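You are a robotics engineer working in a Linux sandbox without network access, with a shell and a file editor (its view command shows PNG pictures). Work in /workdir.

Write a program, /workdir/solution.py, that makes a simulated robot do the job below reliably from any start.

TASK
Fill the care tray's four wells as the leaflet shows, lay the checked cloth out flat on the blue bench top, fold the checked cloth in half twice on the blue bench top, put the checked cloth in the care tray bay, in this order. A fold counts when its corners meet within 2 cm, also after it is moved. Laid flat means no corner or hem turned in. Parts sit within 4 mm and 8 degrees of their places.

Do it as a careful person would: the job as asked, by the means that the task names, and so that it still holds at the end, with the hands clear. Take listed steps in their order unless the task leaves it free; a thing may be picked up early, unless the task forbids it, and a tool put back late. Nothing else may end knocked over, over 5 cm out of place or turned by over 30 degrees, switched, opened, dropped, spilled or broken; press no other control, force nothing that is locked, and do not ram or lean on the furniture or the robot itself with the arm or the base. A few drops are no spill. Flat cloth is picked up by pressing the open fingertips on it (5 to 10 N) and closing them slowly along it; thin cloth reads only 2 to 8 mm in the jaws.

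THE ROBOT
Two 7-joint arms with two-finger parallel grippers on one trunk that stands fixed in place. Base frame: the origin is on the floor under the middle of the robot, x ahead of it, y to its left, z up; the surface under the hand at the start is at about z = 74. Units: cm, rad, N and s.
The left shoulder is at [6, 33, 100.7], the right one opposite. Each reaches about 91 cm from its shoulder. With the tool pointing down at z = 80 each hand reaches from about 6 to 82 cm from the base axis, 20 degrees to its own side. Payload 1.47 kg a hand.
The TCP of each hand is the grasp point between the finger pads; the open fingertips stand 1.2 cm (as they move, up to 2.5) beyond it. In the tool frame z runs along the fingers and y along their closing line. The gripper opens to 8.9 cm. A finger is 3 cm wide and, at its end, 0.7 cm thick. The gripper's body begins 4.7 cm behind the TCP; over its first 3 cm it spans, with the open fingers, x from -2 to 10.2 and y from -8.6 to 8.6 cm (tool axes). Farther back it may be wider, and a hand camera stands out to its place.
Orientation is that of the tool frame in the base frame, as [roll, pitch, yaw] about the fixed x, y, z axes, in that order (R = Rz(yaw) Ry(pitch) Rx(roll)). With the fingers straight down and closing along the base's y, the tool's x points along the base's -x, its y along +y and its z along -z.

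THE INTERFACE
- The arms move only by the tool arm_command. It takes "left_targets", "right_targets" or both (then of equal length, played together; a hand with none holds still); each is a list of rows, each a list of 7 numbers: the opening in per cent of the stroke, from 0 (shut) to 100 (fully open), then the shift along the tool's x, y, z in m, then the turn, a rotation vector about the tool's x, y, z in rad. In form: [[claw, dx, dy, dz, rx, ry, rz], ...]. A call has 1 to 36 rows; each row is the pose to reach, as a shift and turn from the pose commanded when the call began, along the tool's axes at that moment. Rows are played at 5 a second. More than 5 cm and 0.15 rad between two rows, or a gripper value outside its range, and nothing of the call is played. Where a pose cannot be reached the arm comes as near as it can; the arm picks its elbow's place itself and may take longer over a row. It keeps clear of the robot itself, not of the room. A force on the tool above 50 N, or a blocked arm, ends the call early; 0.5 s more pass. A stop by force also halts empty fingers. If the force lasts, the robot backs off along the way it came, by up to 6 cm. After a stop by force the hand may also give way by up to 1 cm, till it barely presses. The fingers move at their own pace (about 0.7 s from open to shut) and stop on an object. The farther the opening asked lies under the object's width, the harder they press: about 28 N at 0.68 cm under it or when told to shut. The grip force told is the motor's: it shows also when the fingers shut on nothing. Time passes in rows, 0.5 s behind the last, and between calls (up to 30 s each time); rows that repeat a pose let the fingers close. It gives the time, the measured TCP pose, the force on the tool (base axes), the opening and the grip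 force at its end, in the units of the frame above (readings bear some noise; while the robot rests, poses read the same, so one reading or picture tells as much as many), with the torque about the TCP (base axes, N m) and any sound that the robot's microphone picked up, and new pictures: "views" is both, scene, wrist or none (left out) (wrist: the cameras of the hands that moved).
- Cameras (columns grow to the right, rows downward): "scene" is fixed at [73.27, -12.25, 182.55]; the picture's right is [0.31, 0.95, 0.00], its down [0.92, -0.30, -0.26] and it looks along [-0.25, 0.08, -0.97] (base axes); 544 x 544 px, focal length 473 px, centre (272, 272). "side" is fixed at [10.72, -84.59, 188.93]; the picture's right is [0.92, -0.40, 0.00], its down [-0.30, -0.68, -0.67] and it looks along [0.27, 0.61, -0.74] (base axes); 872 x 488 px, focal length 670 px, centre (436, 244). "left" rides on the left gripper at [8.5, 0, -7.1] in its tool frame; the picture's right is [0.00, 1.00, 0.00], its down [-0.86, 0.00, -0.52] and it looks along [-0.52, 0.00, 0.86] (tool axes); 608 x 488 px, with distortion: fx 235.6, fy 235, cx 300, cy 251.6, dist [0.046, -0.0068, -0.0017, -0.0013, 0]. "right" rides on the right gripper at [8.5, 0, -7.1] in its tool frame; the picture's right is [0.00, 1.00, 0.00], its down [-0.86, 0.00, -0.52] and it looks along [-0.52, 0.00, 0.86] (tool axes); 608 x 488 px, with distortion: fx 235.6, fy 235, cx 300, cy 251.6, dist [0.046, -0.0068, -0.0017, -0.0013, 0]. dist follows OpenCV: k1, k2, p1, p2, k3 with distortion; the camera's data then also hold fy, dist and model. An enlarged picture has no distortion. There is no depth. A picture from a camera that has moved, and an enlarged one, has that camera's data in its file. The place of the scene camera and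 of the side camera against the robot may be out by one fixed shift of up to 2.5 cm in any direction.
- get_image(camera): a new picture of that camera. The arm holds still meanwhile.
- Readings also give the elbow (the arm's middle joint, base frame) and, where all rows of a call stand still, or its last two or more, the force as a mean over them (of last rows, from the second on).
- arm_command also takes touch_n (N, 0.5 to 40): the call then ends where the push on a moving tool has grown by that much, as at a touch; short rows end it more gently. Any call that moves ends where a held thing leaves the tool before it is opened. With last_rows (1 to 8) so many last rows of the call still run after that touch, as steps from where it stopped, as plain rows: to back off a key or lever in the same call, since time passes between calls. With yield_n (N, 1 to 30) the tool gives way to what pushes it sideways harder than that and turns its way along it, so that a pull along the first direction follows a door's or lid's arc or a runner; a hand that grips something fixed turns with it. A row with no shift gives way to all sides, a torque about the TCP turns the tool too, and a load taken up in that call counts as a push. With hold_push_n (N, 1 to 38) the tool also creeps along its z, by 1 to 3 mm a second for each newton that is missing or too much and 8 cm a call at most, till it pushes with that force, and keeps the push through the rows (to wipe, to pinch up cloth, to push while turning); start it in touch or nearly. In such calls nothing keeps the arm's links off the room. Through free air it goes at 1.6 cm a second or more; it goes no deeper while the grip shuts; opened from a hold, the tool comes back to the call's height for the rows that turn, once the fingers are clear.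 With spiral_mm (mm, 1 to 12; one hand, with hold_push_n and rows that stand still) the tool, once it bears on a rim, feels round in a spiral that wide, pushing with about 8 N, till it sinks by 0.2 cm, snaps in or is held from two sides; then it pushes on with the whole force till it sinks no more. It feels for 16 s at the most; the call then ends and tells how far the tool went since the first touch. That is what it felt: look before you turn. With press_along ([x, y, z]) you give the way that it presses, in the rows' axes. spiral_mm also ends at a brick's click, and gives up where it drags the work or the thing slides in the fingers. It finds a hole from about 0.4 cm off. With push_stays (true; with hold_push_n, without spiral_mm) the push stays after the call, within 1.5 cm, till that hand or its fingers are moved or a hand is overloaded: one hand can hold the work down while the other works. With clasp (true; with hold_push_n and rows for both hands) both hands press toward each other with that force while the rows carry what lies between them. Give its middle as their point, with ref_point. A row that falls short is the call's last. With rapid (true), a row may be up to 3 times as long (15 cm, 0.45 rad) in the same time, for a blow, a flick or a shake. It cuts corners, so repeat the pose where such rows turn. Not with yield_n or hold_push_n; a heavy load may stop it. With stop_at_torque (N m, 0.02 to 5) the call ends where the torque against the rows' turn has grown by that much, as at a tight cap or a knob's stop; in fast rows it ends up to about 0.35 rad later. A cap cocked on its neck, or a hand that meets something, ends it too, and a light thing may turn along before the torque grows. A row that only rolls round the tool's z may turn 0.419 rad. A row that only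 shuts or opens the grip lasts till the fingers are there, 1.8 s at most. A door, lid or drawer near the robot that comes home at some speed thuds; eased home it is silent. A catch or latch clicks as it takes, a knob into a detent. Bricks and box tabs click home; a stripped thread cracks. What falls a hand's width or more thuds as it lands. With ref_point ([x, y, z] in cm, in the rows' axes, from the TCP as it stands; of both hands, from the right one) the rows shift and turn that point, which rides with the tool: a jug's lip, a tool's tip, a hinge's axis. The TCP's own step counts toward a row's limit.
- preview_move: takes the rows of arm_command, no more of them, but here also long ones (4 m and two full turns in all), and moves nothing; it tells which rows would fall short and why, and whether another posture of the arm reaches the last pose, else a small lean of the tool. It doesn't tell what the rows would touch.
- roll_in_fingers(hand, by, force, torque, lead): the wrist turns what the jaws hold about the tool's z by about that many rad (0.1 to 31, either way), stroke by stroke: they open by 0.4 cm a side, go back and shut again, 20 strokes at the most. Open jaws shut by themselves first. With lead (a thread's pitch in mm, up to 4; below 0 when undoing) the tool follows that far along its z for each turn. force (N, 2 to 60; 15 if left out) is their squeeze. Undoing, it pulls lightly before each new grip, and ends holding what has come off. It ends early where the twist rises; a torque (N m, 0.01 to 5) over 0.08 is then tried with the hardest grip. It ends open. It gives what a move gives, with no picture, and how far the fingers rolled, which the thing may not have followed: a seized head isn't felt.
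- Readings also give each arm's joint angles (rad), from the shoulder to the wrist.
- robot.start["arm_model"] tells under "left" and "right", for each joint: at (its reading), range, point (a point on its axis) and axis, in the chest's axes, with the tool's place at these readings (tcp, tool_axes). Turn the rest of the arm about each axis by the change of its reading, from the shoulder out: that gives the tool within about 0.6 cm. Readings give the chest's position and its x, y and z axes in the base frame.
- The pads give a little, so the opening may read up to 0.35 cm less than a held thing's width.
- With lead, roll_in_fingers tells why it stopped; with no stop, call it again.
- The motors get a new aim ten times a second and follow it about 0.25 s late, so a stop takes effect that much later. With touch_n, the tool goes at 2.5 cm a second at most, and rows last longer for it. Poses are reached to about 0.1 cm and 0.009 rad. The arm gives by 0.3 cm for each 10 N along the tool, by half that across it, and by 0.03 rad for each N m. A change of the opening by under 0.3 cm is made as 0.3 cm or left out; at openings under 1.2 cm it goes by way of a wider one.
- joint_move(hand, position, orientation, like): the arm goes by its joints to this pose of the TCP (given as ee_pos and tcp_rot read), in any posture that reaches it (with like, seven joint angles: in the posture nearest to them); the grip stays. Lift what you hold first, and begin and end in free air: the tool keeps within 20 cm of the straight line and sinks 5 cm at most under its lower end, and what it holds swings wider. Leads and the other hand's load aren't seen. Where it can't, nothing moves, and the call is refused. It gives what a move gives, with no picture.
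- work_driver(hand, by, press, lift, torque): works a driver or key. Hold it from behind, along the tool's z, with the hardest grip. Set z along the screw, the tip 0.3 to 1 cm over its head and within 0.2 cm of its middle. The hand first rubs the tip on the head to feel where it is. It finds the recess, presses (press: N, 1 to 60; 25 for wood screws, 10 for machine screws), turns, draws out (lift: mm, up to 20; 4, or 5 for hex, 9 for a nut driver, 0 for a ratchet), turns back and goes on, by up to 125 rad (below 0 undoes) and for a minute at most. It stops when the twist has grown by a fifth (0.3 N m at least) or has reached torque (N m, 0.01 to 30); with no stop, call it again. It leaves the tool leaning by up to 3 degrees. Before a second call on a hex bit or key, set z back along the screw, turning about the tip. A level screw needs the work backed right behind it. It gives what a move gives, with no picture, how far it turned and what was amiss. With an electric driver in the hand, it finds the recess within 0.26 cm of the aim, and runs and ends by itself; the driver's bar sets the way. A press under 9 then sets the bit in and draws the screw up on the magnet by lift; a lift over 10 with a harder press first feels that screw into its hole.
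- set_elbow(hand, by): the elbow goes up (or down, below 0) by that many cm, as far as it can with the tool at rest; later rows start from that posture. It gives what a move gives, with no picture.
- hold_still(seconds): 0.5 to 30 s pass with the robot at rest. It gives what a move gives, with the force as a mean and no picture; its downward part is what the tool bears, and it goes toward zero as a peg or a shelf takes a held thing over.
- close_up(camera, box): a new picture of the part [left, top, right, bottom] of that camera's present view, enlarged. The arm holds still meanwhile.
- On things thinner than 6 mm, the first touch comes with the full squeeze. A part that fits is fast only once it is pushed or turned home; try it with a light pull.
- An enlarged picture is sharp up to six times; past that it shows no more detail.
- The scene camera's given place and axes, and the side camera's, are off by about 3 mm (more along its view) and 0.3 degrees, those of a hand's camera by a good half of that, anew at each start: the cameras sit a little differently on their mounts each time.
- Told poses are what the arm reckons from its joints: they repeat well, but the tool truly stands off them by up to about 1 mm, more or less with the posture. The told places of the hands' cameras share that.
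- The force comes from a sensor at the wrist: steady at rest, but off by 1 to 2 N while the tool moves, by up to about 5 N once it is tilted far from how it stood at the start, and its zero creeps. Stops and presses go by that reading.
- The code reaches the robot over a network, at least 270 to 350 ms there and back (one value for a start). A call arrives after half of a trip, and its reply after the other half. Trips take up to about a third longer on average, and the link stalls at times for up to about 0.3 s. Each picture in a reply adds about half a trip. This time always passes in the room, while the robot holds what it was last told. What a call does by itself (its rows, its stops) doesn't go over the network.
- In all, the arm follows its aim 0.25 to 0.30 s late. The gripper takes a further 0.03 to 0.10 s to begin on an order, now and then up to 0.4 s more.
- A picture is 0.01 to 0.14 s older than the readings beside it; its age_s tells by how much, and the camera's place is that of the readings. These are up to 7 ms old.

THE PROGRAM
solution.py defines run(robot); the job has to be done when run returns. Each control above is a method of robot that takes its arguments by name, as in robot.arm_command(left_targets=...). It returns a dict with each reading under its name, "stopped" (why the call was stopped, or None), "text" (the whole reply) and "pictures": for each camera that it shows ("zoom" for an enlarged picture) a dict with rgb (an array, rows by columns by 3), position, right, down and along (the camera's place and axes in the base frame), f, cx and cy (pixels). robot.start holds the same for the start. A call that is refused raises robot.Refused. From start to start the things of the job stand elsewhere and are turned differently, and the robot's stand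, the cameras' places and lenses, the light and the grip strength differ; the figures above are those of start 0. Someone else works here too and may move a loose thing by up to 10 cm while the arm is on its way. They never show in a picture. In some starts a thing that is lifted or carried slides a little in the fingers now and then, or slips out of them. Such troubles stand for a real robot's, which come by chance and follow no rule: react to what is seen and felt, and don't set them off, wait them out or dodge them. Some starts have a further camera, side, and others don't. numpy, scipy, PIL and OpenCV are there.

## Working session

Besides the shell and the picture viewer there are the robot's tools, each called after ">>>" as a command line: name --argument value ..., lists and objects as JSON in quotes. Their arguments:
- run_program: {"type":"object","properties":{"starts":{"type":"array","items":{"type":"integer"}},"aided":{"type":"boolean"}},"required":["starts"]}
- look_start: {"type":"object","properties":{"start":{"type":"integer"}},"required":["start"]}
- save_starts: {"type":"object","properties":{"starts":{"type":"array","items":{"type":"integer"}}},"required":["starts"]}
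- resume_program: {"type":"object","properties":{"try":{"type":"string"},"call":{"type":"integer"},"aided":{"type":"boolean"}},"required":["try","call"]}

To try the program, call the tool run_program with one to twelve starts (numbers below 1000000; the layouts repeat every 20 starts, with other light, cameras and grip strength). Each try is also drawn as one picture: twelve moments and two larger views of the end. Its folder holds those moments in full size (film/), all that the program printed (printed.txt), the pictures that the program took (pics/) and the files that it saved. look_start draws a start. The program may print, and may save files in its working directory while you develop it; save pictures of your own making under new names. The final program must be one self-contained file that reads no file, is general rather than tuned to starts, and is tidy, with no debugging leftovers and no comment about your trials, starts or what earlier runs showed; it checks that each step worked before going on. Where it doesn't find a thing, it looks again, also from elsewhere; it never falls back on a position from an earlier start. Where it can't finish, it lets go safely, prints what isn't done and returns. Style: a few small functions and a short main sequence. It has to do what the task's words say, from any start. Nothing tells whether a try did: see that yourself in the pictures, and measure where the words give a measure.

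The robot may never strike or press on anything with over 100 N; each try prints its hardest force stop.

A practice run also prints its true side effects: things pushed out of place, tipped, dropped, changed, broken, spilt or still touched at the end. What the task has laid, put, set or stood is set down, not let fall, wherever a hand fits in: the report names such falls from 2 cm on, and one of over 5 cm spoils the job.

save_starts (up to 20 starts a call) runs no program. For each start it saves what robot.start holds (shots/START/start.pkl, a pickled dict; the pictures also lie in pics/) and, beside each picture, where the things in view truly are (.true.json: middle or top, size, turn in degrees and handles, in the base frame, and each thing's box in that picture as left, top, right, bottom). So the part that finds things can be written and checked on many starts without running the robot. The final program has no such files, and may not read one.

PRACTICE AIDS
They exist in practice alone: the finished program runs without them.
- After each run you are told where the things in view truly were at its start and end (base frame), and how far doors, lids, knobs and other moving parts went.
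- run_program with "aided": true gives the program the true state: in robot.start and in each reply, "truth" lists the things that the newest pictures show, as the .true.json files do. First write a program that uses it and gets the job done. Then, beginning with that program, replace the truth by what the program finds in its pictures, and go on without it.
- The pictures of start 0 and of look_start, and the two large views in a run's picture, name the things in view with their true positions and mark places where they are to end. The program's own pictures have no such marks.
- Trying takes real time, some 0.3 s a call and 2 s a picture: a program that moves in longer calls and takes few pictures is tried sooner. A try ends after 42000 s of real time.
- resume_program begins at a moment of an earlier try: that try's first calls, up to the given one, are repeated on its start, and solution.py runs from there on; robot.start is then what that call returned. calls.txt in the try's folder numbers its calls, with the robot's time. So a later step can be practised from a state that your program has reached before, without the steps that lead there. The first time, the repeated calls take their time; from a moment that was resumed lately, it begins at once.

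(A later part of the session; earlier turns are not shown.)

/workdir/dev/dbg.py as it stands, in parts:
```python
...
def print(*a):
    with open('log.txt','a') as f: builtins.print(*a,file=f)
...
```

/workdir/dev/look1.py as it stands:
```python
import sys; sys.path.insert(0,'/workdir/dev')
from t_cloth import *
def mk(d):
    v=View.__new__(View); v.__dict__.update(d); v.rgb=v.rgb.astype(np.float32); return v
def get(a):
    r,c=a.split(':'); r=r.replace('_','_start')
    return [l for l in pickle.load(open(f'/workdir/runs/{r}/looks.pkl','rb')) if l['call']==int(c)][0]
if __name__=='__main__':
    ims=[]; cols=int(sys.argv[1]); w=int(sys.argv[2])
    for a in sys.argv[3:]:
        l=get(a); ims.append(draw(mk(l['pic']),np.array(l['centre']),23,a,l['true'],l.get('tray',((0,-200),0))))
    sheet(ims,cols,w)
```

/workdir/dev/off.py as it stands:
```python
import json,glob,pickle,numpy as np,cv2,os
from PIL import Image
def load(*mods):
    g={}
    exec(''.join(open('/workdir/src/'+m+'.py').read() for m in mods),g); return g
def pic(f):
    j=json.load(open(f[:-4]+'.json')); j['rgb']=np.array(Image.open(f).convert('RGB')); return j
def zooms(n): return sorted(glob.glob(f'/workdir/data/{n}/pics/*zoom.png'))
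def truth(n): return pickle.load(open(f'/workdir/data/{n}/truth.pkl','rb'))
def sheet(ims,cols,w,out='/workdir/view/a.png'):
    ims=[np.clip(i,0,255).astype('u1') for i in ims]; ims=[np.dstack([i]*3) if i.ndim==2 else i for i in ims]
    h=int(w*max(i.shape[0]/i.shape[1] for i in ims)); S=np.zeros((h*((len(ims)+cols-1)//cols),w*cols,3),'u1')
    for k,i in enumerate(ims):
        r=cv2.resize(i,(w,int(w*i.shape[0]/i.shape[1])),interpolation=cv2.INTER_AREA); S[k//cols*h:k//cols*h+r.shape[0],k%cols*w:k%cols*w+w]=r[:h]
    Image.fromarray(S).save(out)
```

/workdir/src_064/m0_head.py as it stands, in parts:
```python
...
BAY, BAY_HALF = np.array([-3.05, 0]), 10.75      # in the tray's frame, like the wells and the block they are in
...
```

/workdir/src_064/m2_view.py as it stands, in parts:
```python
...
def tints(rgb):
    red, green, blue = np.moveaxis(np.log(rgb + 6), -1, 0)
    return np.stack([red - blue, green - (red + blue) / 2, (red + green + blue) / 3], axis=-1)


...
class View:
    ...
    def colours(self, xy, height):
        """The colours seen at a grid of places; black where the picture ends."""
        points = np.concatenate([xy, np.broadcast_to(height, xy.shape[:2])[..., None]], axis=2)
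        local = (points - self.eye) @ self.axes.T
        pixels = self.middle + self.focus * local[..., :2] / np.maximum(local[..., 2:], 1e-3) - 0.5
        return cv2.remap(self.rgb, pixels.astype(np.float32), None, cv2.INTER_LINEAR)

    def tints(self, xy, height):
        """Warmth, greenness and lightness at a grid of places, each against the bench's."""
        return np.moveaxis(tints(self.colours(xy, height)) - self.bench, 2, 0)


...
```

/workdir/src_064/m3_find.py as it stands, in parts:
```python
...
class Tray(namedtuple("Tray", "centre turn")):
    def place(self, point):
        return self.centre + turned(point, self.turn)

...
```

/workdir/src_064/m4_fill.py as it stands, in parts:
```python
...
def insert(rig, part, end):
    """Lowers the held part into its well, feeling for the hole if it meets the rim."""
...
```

View /workdir/view/a.png

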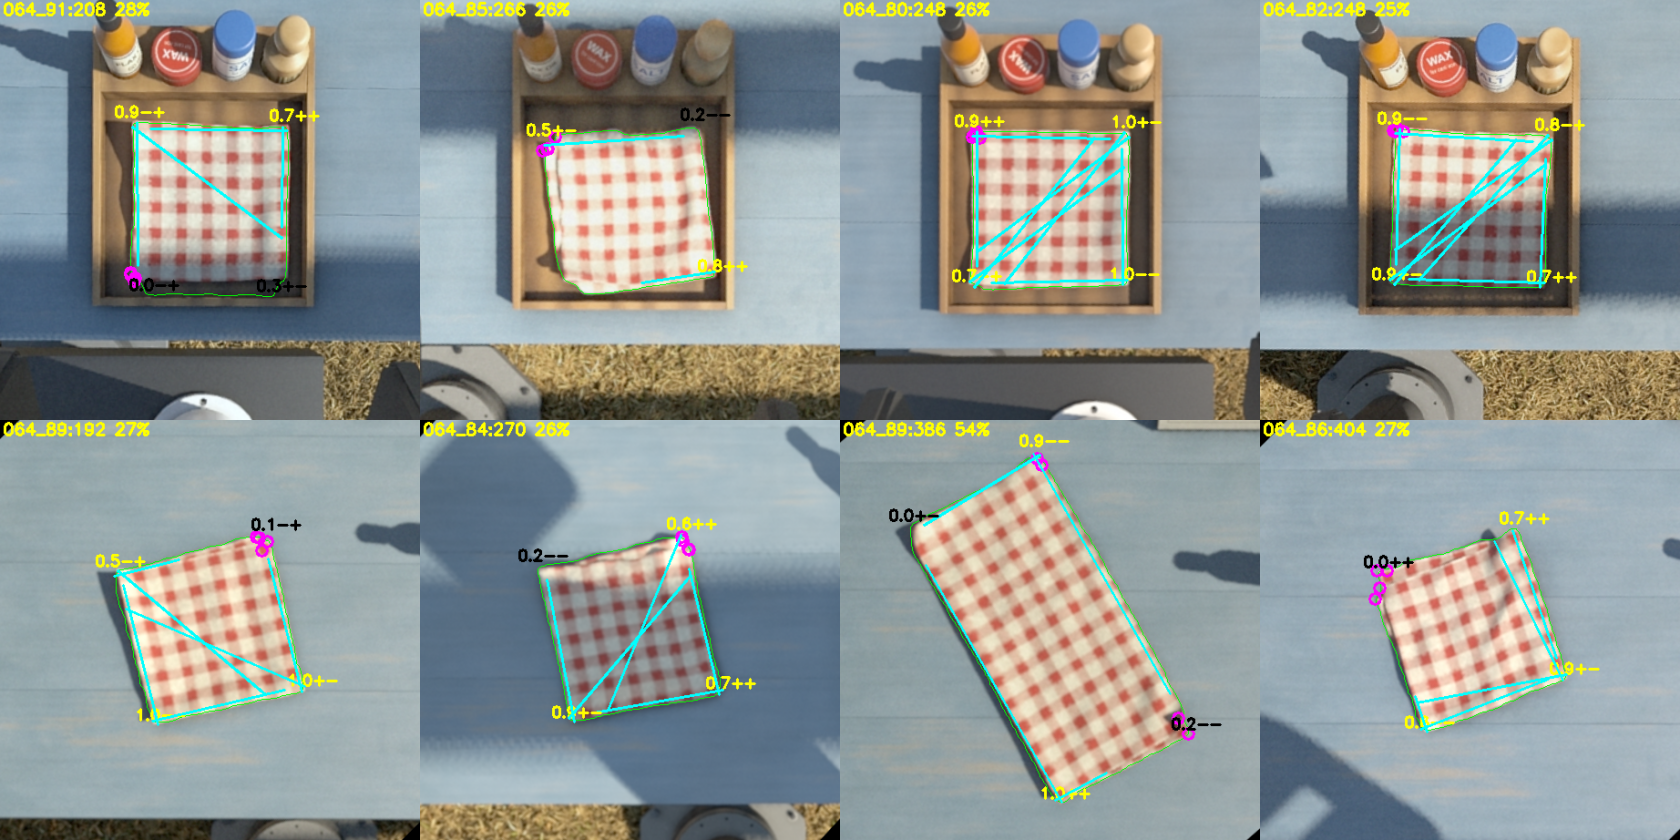

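```bash
cd /workdir && cat dev/t_cloth.py | head -50; cat > dev/t_bay.py <<'E'
import sys; sys.path.insert(0,'/workdir/dev')
from look1 import *
import glob
np.set_printoptions(linewidth=220,suppress=True,precision=2)
for a in sys.argv[1:]:
    l=get(a); v=mk(l['pic']); t=Tray(*l['tray'])
    pl=np.array([[t.place(BAY+(x,y)) for x in np.arange(-12,-4,0.5)] for y in (-2,0.7)])
    w,g,li=v.tints(pl,0.8); c=v.colours(pl,0.8)
    print(a,'bench',v.bench); 
    for i in (0,): print(' w',w[i],'\n g',g[i],'\n l',li[i],'\n R',c[i,:,0].round())
E
python3 dev/t_bay.py 064_91:208 064_82:248 064_80:248
```

```text
import sys; sys.path.insert(0,'/workdir/dev')
from off import *
g=load('m0_head','m1_motion','m2_view','m3_find','m5_cloth'); globals().update(g)
def draw(v,c,r,tag,true=None,tray=((0,-200),0)):
    P=grid(c,r,0.1); cl=Cloth(v,P,Tray(np.array(tray[0]),tray[1]),tray[0][0]-17.7)
    im=(255*(v.colours(P,0.2)/255)**0.7)[::-1,::-1].astype('u1').copy()
    px=lambda p:(int((c[1]+r-p[1])*10),int((c[0]+r-p[0])*10))
    cv2.putText(im,tag+' %d%%'%(cl.share*100),(3,16),0,.6,(255,255,0),2)
    if cl.share<=SCRAP: return im
    cv2.polylines(im,[np.array([px(p) for p in cl.outline])],True,(0,255,0),1)
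    for k in true if true is not None else []: cv2.circle(im,px(k),6,(255,0,255),2)
    for i,a in cl.tips():
        hs=cl.corner(i); h=hs[0]; col=(255,255,0) if h.sure>0.5 else (0,0,0)
        cv2.putText(im,'%.1f%s%s'%(h.sure,'-+'[int(h.kind>0)],'-+'[int(h.side>0)]),(px(h.xy)[0]-20,px(h.xy)[1]-6),0,.55,col,2)
        if h.sure>0.5:
            for way,hh in zip((1,-1),hs):
                e,run=cl.hem_end(i,way,hh.kind)
                if e: cv2.line(im,px(hh.xy+.5*hh.inward),px(e.xy+.5*e.inward),(0,255,255),2)
    return im
def centre_of(v):
    d=v.axes.T@np.r_[(np.array(v.rgb.shape[1::-1])/2-v.middle)/v.focus,1]; return v.eye[:2]+d[:2]*v.eye[2]/-d[2]
if __name__=='__main__':
    ims=[]
    for f in '005_start0/pics/027 006_start0/pics/049 008_start0/pics/088 009_start0/pics/114 017_start0/pics/108 017_start0/pics/151 017_start0/pics/192 018_start0/pics/110 018_start0/pics/117 025_start0/pics/138'.split():
        v=View(pic(f'/workdir/runs/{f}_zoom.png')); ims.append(draw(v,centre_of(v),26,f[:3]))
    for n in (0,2,3,4,5,6,11,14,16,19):
        T=truth(n); v=View(pic(zooms(n)[1])); ims.append(draw(v,np.array(T['checked cloth']['centre'][:2]),20,str(n),T['checked cloth']['own_corners']))
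    sheet(ims,5,370)
064_91:208 bench [-0.34  0.04  4.93]
 w [-0.38  0.21  0.54  0.52  0.24  0.24  0.21  0.16  0.1   0.12  0.32  0.5   0.53  0.4   0.42  0.44] 
 g [-0.02 -0.06  0.   -0.11 -0.06 -0.07 -0.07 -0.03 -0.   -0.01 -0.06 -0.1  -0.08 -0.    0.   -0.  ] 
 l [-1.18 -1.16 -0.97 -1.71 -1.54 -1.54 -1.78 -0.45 -0.33 -0.27 -0.23 -0.27 -0.1   0.26  0.36  0.35] 
 R [ 24.  35.  51.  22.  22.  22.  16.  74.  81.  88. 104. 111. 134. 177. 198. 198.]
064_82:248 bench [-0.22  0.03  5.01]
 w [0.18 0.81 0.76 0.37 0.57 0.38 0.43 1.18 0.89 0.35 0.3  0.28 0.56 1.15 0.98 0.3 ] 
 g [-0.01 -0.   -0.01 -0.04 -0.03 -0.04 -0.12 -0.55 -0.37 -0.13 -0.1  -0.1  -0.26 -0.49 -0.43 -0.1 ] 
 l [-0.1  -0.64 -1.3  -1.53 -0.95 -1.34 -1.56 -1.52 -1.31 -0.72 -0.66 -0.67 -0.93 -1.33 -1.32 -0.58] 
 R [127.  99.  48.  29.  63.  37.  30.  57.  58.  75.  77.  76.  70.  68.  62.  84.]
064_80:248 bench [-0.25  0.03  4.93]
 w [0.1  0.77 0.9  0.86 0.86 0.83 0.82 0.43 0.43 0.46 0.58 0.61 0.53 0.43 0.44 0.47] 
 g [-0.   -0.03 -0.01 -0.01 -0.02 -0.03 -0.02  0.01  0.   -0.01 -0.06 -0.08 -0.04  0.01  0.01 -0.01] 
 l [-0.17 -0.24 -0.26 -0.89 -0.49 -0.5  -0.63  0.45  0.43  0.37  0.22  0.19  0.27  0.42  0.41  0.37] 
 R [101. 136. 141.  71. 109. 107.  92. 230. 226. 216. 200. 199. 205. 224. 221. 217.]
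```

```bash
cd /workdir && cat > dev/t_mid.py <<'E'
import re,glob,numpy as np,ast
for f in sorted(glob.glob('/workdir/runs/064_start*/log.txt')):
    k=None; L=open(f).read().split('\n'); dd=[]
    for l in L:
        if l.startswith('LOOK'): k=np.array(ast.literal_eval(re.search(r'(\[\[.*?\]\])',l).group(1))); dd=[]
        if 'doubled' in l:
            dd.append((np.array(ast.literal_eval(re.search(r'(\[.*?\])',l).group(1))),float(re.search(r'open ([\d.]+)',l).group(1)),l.split()[1]))
            if len(dd)==2:
                d=lambda i,j:np.linalg.norm(k[i,:2]-k[j,:2])
                layers=((0,1),(3,2)) if d(0,1)>d(0,3) else ((0,3),(1,2))
                u=k[layers[0][1],:2]-k[layers[0][0],:2]; u/=np.linalg.norm(u); u*=np.sign(u[0])
                lay=sorted(layers,key=lambda p:k[list(p),2].sum())
                print(f[-10:-8],dd[1][2],'open',dd[0][1],dd[1][1],'hem off (bottom, top)',[round(float((dd[1][0][:2]-k[list(p),:2].mean(0))@u),2) for p in lay],'crease off',round(float((dd[0][0][:2]-k[:,:2].mean(0))@u),2),'len',[round(d(*p),1) for p in lay])
E
python3 dev/t_mid.py
```

```text
80 right open 0.39 0.48 hem off (bottom, top) [0.09, -0.05] crease off 0.11 len [np.float64(33.8), np.float64(33.6)]
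81 right open 0.44 1.29 hem off (bottom, top) [-0.1, 0.39] crease off 0.15 len [np.float64(33.8), np.float64(33.6)]
81 right open 0.44 1.22 hem off (bottom, top) [0.02, 0.59] crease off -0.92 len [np.float64(33.4), np.float64(33.5)]
82 right open 0.6 0.64 hem off (bottom, top) [0.26, -0.1] crease off 0.23 len [np.float64(33.7), np.float64(33.6)]
83 left open 0.47 0.76 hem off (bottom, top) [0.11, 0.04] crease off 0.01 len [np.float64(33.9), np.float64(33.7)]
84 right open 0.53 0.77 hem off (bottom, top) [0.04, 0.52] crease off 0.17 len [np.float64(33.5), np.float64(33.7)]
84 right open 0.43 0.43 hem off (bottom, top) [0.25, 0.12] crease off 0.07 len [np.float64(33.7), np.float64(33.9)]
85 right open 0.76 0.58 hem off (bottom, top) [0.7, 0.24] crease off 0.4 len [np.float64(33.8), np.float64(33.6)]
86 left open 0.47 0.66 hem off (bottom, top) [0.62, -0.23] crease off 0.23 len [np.float64(33.6), np.float64(33.2)]
87 left open 0.44 0.68 hem off (bottom, top) [0.25, 0.27] crease off 0.03 len [np.float64(33.6), np.float64(33.3)]
89 right open 0.65 0.68 hem off (bottom, top) [0.16, 0.27] crease off 0.27 len [np.float64(33.7), np.float64(33.8)]
90 right open 0.52 0.6 hem off (bottom, top) [0.43, 0.11] crease off 0.25 len [np.float64(33.5), np.float64(33.7)]
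91 left open 0.45 0.45 hem off (bottom, top) [0.63, 0.24] crease off -0.01 len [np.float64(33.9), np.float64(33.8)]
```

```bash
cd /workdir && python3 dev/look1.py 7 270 064_86:{90,110,130,150,170,188,208,228,248,268,287,307} 064_90:{92,110,127,145,163,181,200,218,238,258,275,293,313,333,351,369}
```

```text
(no output)
```

View /workdir/view/a.png

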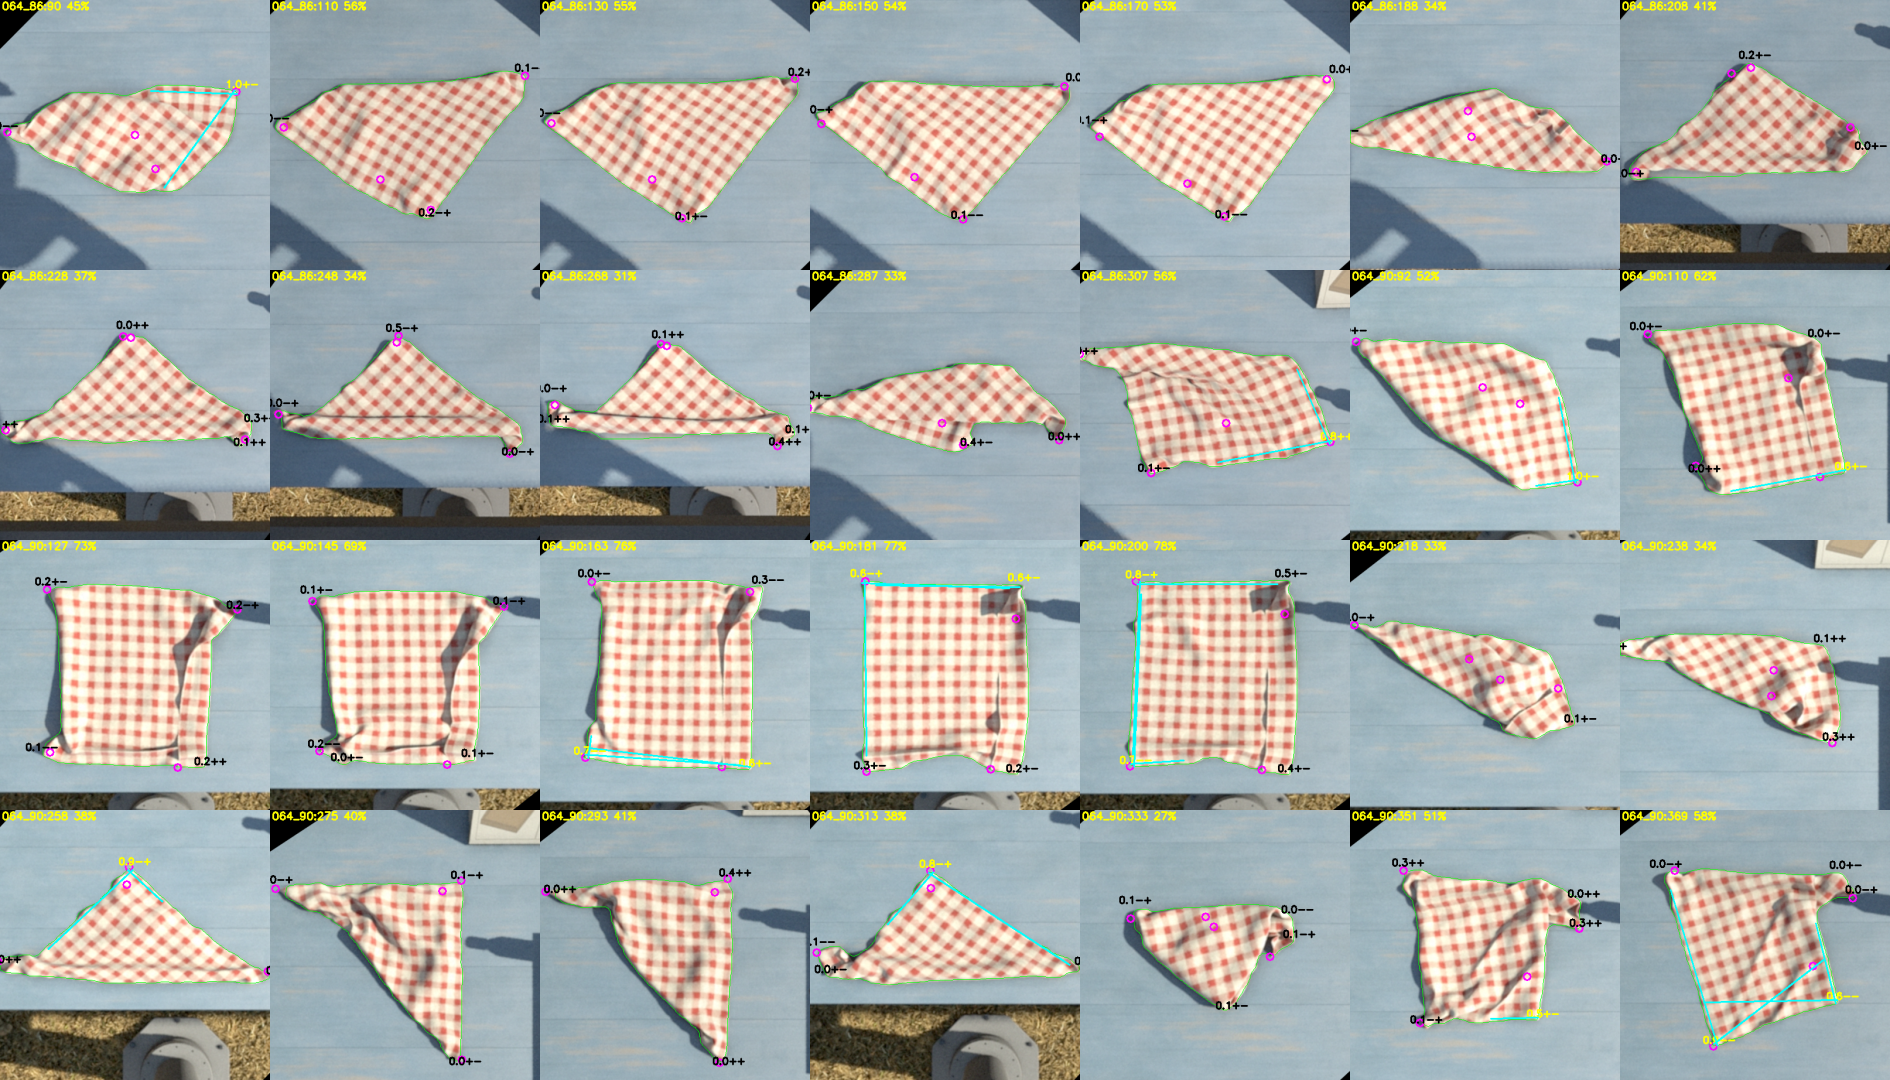

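```bash
cd /workdir && grep -h -A14 "^FOLD1" runs/0[456]*_start*/log.txt | grep -E "^LOOK" | awk '!s[$0]++' | sed -E 's/true [0-9.]+ \[\[.*\]\] sides/sides/; s/ t [0-9.]+//' | cut -c6-140 | sort -t'm' -k3 | awk '{print}' | tail -40; grep -A3 "^FOLD1" runs/064_start81/log.txt runs/064_start89/log.txt runs/064_start91/log.txt | grep FOLDED | cut -c1-200
```

```text
call 283 area 26.8 sides [17.  17.5 17.2 17.2] gaps [0.3 0.4 0.3 0.1] mism 1.1 1.4
call 209 area 52.9 sides [34.2 17.3 34.3 16.8] gaps [0.2 0.6 0.3 0.1] mism 1.1 34.2
call 365 area 51.9 sides [16.8 33.8 16.9 34.5] gaps [1.4 0.1 0.8 0.7] mism 1.1 34.3 blunt [ 1.2 -1.1 -0.1 -0.1] even 0.42
call 192 area 27.6 sides [17.2 17.  17.9 17.9] gaps [0.4 0.2 1.  0.4] mism 1.2 1.6 blunt [-0.7 -0.9  0.2 -0.5] even 0.44
call 504 area 52.0 sides [33.8 17.2 33.6 17.1] gaps [0.1 0.6 0.5 0.1] mism 1.2 33.5
call 227 area 26.7 sides [17.  17.2 17.1 17.5] gaps [0.3 0.1 0.6 0.5] mism 1.3 1.4 blunt [-0.8 -1.  -0.3 -0.4] even 0.44
call 247 area 26.5 sides [17.3 16.9 16.7 17.4] gaps [0.2 0.3 0.2 0.3] mism 1.3 1.7 blunt [-1.  -0.7 -0.9 -0.9] even 0.42
call 196 area 48.2 sides [30.7 16.9 32.3 16.9] gaps [0.4 0.9 1.  0.2] mism 1.3 32.9
call 371 area 51.8 sides [33.7 16.9 34.5 17. ] gaps [0.4 0.4 0.6 1.3] mism 1.3 34.4
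call 264 area 27.0 sides [17.5 17.  17.2 17.5] gaps [0.4 0.3 0.5 0.4] mism 1.4 1.8 blunt [-0.6 -0.7 -0.6 -0.6] even 0.44
call 172 area 51.4 sides [16.7 33.6 16.9 34.2] gaps [0.3 0.1 0.4 0.7] mism 1.4 34.2 blunt [-0.8 -1.  -0.7 -0.1] even 0.44
call 368 area 52.3 sides [33.9 17.2 34.3 16.8] gaps [0.4 0.4 0.5 0. ] mism 1.4 34.3
call 221 area 26.1 sides [17.2 16.9 16.9 17. ] gaps [0.1 0.4 0.3 0.5] mism 1.5 1.8
call 254 area 26.1 sides [16.9 16.8 17.4 16.9] gaps [0.2 0.4 0.4 0.2] mism 1.5 1.9
call 284 area 26.3 sides [16.9 16.9 17.1 17.4] gaps [0.3 0.3 0.5 0.2] mism 1.5 2.0
call 285 area 27.1 sides [17.2 16.9 17.4 17.6] gaps [0.4 0.5 0.2 0.1] mism 1.5 2.1
call 284 area 50.6 sides [17.1 34.2 16.9 32.1] gaps [0.8 0.7 0.5 0.1] mism 1.5 31.7
call 234 area 26.4 sides [17.1 16.7 17.3 17.2] gaps [0.1 0.3 0.5 0.2] mism 1.6 1.9 blunt [-1.1 -0.8 -0.5 -0.8] even 0.43
call 232 area 28.3 sides [17.1 16.9 18.4 18.6] gaps [0.5 0.6 0.9 0.6] mism 1.6 2.6
call 204 area 50.0 sides [34.1 16.6 32.3 16.8] gaps [0.5 0.1 0.8 0.4] mism 1.6 32.9
call 448 area 26.8 sides [17.1 17.3 17.1 17.3] gaps [0.1 0.2 0.4 0.3] mism 1.7 1.9
call 234 area 26.1 sides [17.3 16.7 16.7 17.3] gaps [0.4 0.2 0.1 0.3] mism 1.7 1.9 blunt [-0.6 -0.9 -1.  -0.8] even 0.43
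call 264 area 26.9 sides [16.6 16.8 18.3 17.5] gaps [0.2 0.8 0.5 0.5] mism 1.7 2.4
call 506 area 26.7 sides [17.2 16.8 17.3 17.5] gaps [0.2 0.2 0.5 0.5] mism 1.8 2.1 blunt [-1.  -0.9 -0.5 -0.6] even 0.44
call 194 area 26.8 sides [17.2 17.  17.5 17.1] gaps [0.3 0.2 0.3 0.4] mism 1.8 2.2 blunt [-0.8 -1.  -0.8 -0.5] even 0.44
call 391 area 28.3 sides [17.4 16.8 18.1 18.8] gaps [0.5 0.5 1.3 0.6] mism 1.8 2.8
call 176 area 48.0 sides [30.4 16.9 32.7 16.9] gaps [0.2 1.2 1.3 0.4] mism 1.8 33.2
call 344 area 47.7 sides [29.9 16.9 33.2 16.9] gaps [0.6 1.2 1.4 0.2] mism 1.9 33.3
call 216 area 27.3 sides [17.7 17.2 17.  17.4] gaps [0.3 0.2 0.4 0.2] mism 2.0 2.2
call 386 area 54.2 sides [34.5 17.4 34.8 17.5] gaps [0.2 1.1 0.4 1. ] mism 2.0 34.5 blunt [-0.8  0.3 -0.6  0.3] even 0.43
call 198 area 26.9 sides [17.6 17.1 16.9 17.3] gaps [0.1 0.2 0.5 0.1] mism 2.1 2.4
call 461 area 26.4 sides [17.1 17.  17.1 17.1] gaps [0.2 0.3 0.4 0.1] mism 2.1 2.8
call 388 area 50.0 sides [33.6 16.9 32.8 16.5] gaps [1.  0.6 0.8 1. ] mism 2.2 32.9
call 337 area 51.3 sides [33.9 16.9 32.9 17.2] gaps [0.5 0.1 1.2 0.5] mism 2.2 33.3
call 405 area 49.5 sides [33.6 16.7 32.3 16.8] gaps [1.  0.4 1.1 0.9] mism 2.4 32.5
call 438 area 51.9 sides [33.7 17.  34.  17.1] gaps [1.2 0.4 0.6 0.1] mism 2.8 34.1 blunt [ 0.7 -0.7 -0.1 -1. ] even 0.43
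call 436 area 52.4 sides [33.8 17.3 33.8 17. ] gaps [0.3 0.4 0.5 0.2] mism 3.2 34.1
call 460 area 28.7 sides [17.  17.7 20.3 17.7] gaps [0.4 1.  3.3 0.4] mism 4.7 11.7 blunt [-0.5 -0.   2.4 -0.6] even 0.40
call 270 area 27.2 sides [18.4 17.4 18.5 16.8] gaps [0.3 1.  1.8 1. ] mism 6.3 10.7 blunt [-0.6  0.1  1.   0. ] even 0.33
call 405 area 50.9 sides [15.7 35.3 18.4 32. ] gaps [1.4 0.6 0.6 0. ] mism 6.4 32.1 blunt [ 0.8 -0.6 -0.4 -0.6] even 0.10
runs/064_start81/log.txt-  FOLDED ahead/side/z [[-7.8, -17.3, 0.1], [-7.9, 16.5, 0.1], [-8.2, 16.8, 0.3], [-8.0, -16.7, 0.4]]
runs/064_start81/log.txt-  FOLDED ahead/side/z [[-7.6, -17.1, 0.1], [-5.3, 16.2, 0.1], [-8.0, 17.0, 0.2], [-8.0, -16.5, 0.6]]
runs/064_start89/log.txt-  FOLDED ahead/side/z [[-8.1, -16.7, 0.5], [-7.8, -16.7, 0.1], [-7.6, 17.0, 0.1], [-7.9, 17.1, 0.3]]
runs/064_start89/log.txt-  FOLDED ahead/side/z [[-7.2, 17.4, 0.6], [-7.1, 15.4, 2.1], [-7.9, -17.0, 1.0], [-8.0, -16.2, 0.1]]
runs/064_start91/log.txt-  FOLDED ahead/side/z [[-6.6, -17.4, 0.1], [-8.0, 16.4, 0.1], [-8.2, 16.8, 0.3], [-7.9, -17.1, 0.2]]
```

```bash
cd /workdir && python3 dev/look1.py 4 420 064_81:420 064_81:438 064_89:368 064_89:386 064_91:154 064_91:172 064_86:347 064_86:365; grep -A12 "LOOK call 420" runs/064_start81/log.txt | cut -c1-200
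```

```text
LOOK call 420 t 1047.6 area 100.0 true 1.0 [[30.3, 30.4, 74.6], [29.3, -3.0, 74.1], [62.8, -4.5, 74.2], [63.7, 29.2, 74.2]] sides [33.2 33.4 33.4 33.2] gaps [0.1 0.4 0.1 0.2] mism 33.5 47.7 blunt [-1.
   preview every row is in reach
  plan merit 1.0 [48. 14.] 120 {'right': [[46.0, -2.0, 449.0], [43.0, -6.0, 390.0], [32.0, 13.0, 390.0]], 'left': [[47.0, 28.0, 89.0], [68.0, 9.0, 30.0], [57.0, 28.0, 30.0]]}
   pinch right [46.2, -1.5, 0.2, 88.3, 0.0, 0.3, 0.2] F [0.9, 0.3, 2.6] open 0.24 ff 28.3 q [0.8, 0.4, -0.1, 2.1, 0.1, 0.6, -0.9]
   pinch left [46.8, 27.7, 0.2, 88.3, 0.0, -0.4, -0.1] F [0.1, 0.3, 1.3] open 0.24 ff 26.9 q [-0.6, 0.3, 0.7, 2.4, -0.4, 0.5, 1.9]
   hang t 1076.5 corners [[69.8, 10.2, 75.9], [41.1, -5.4, 77.0], [39.9, -5.9, 76.3], [69.9, 9.0, 75.9]] open 0.1 top 92.6
    right [42.9, -6.1, 17.0, 30.0, 0.0, -0.1, 0.0] F [0.2, -0.1, 0.0] open 0.24 ff 27.7 q [0.8, -0.0, -0.1, 2.1, 0.0, 1.0, 0.1]
    left [68.2, 8.4, 17.0, 30.2, 0.0, 0.2, -0.4] F [0.0, 0.5, 0.1] open 0.24 ff 27.9 q [-0.0, 0.9, 0.8, 1.0, -0.6, 1.4, 1.1]
FOLD1 120
  FOLDED ahead/side/z [[-7.6, -17.1, 0.1], [-5.3, 16.2, 0.1], [-8.0, 17.0, 0.2], [-8.0, -16.5, 0.6]]
LOOK call 438 t 1094.4 area 51.9 true 0.52 [[66.6, 16.2, 74.1], [36.6, 1.5, 74.1], [37.3, -1.2, 74.2], [66.3, 15.5, 74.6]] sides [33.7 17.  34.  17.1] gaps [1.2 0.4 0.6 0.1] mism 2.8 34.1 blunt [ 0.7 
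   preview every row is in reach
  plan merit 1.4 [48. 14.] 195 {'left': [[45.0, 20.0, 121.0], [61.0, 24.0, 105.0], [40.0, 18.0, 105.0]], 'right': [[51.0, 9.0, 301.0], [64.0, 12.0, 285.0], [43.0, 6.0, 285.0]]}
```

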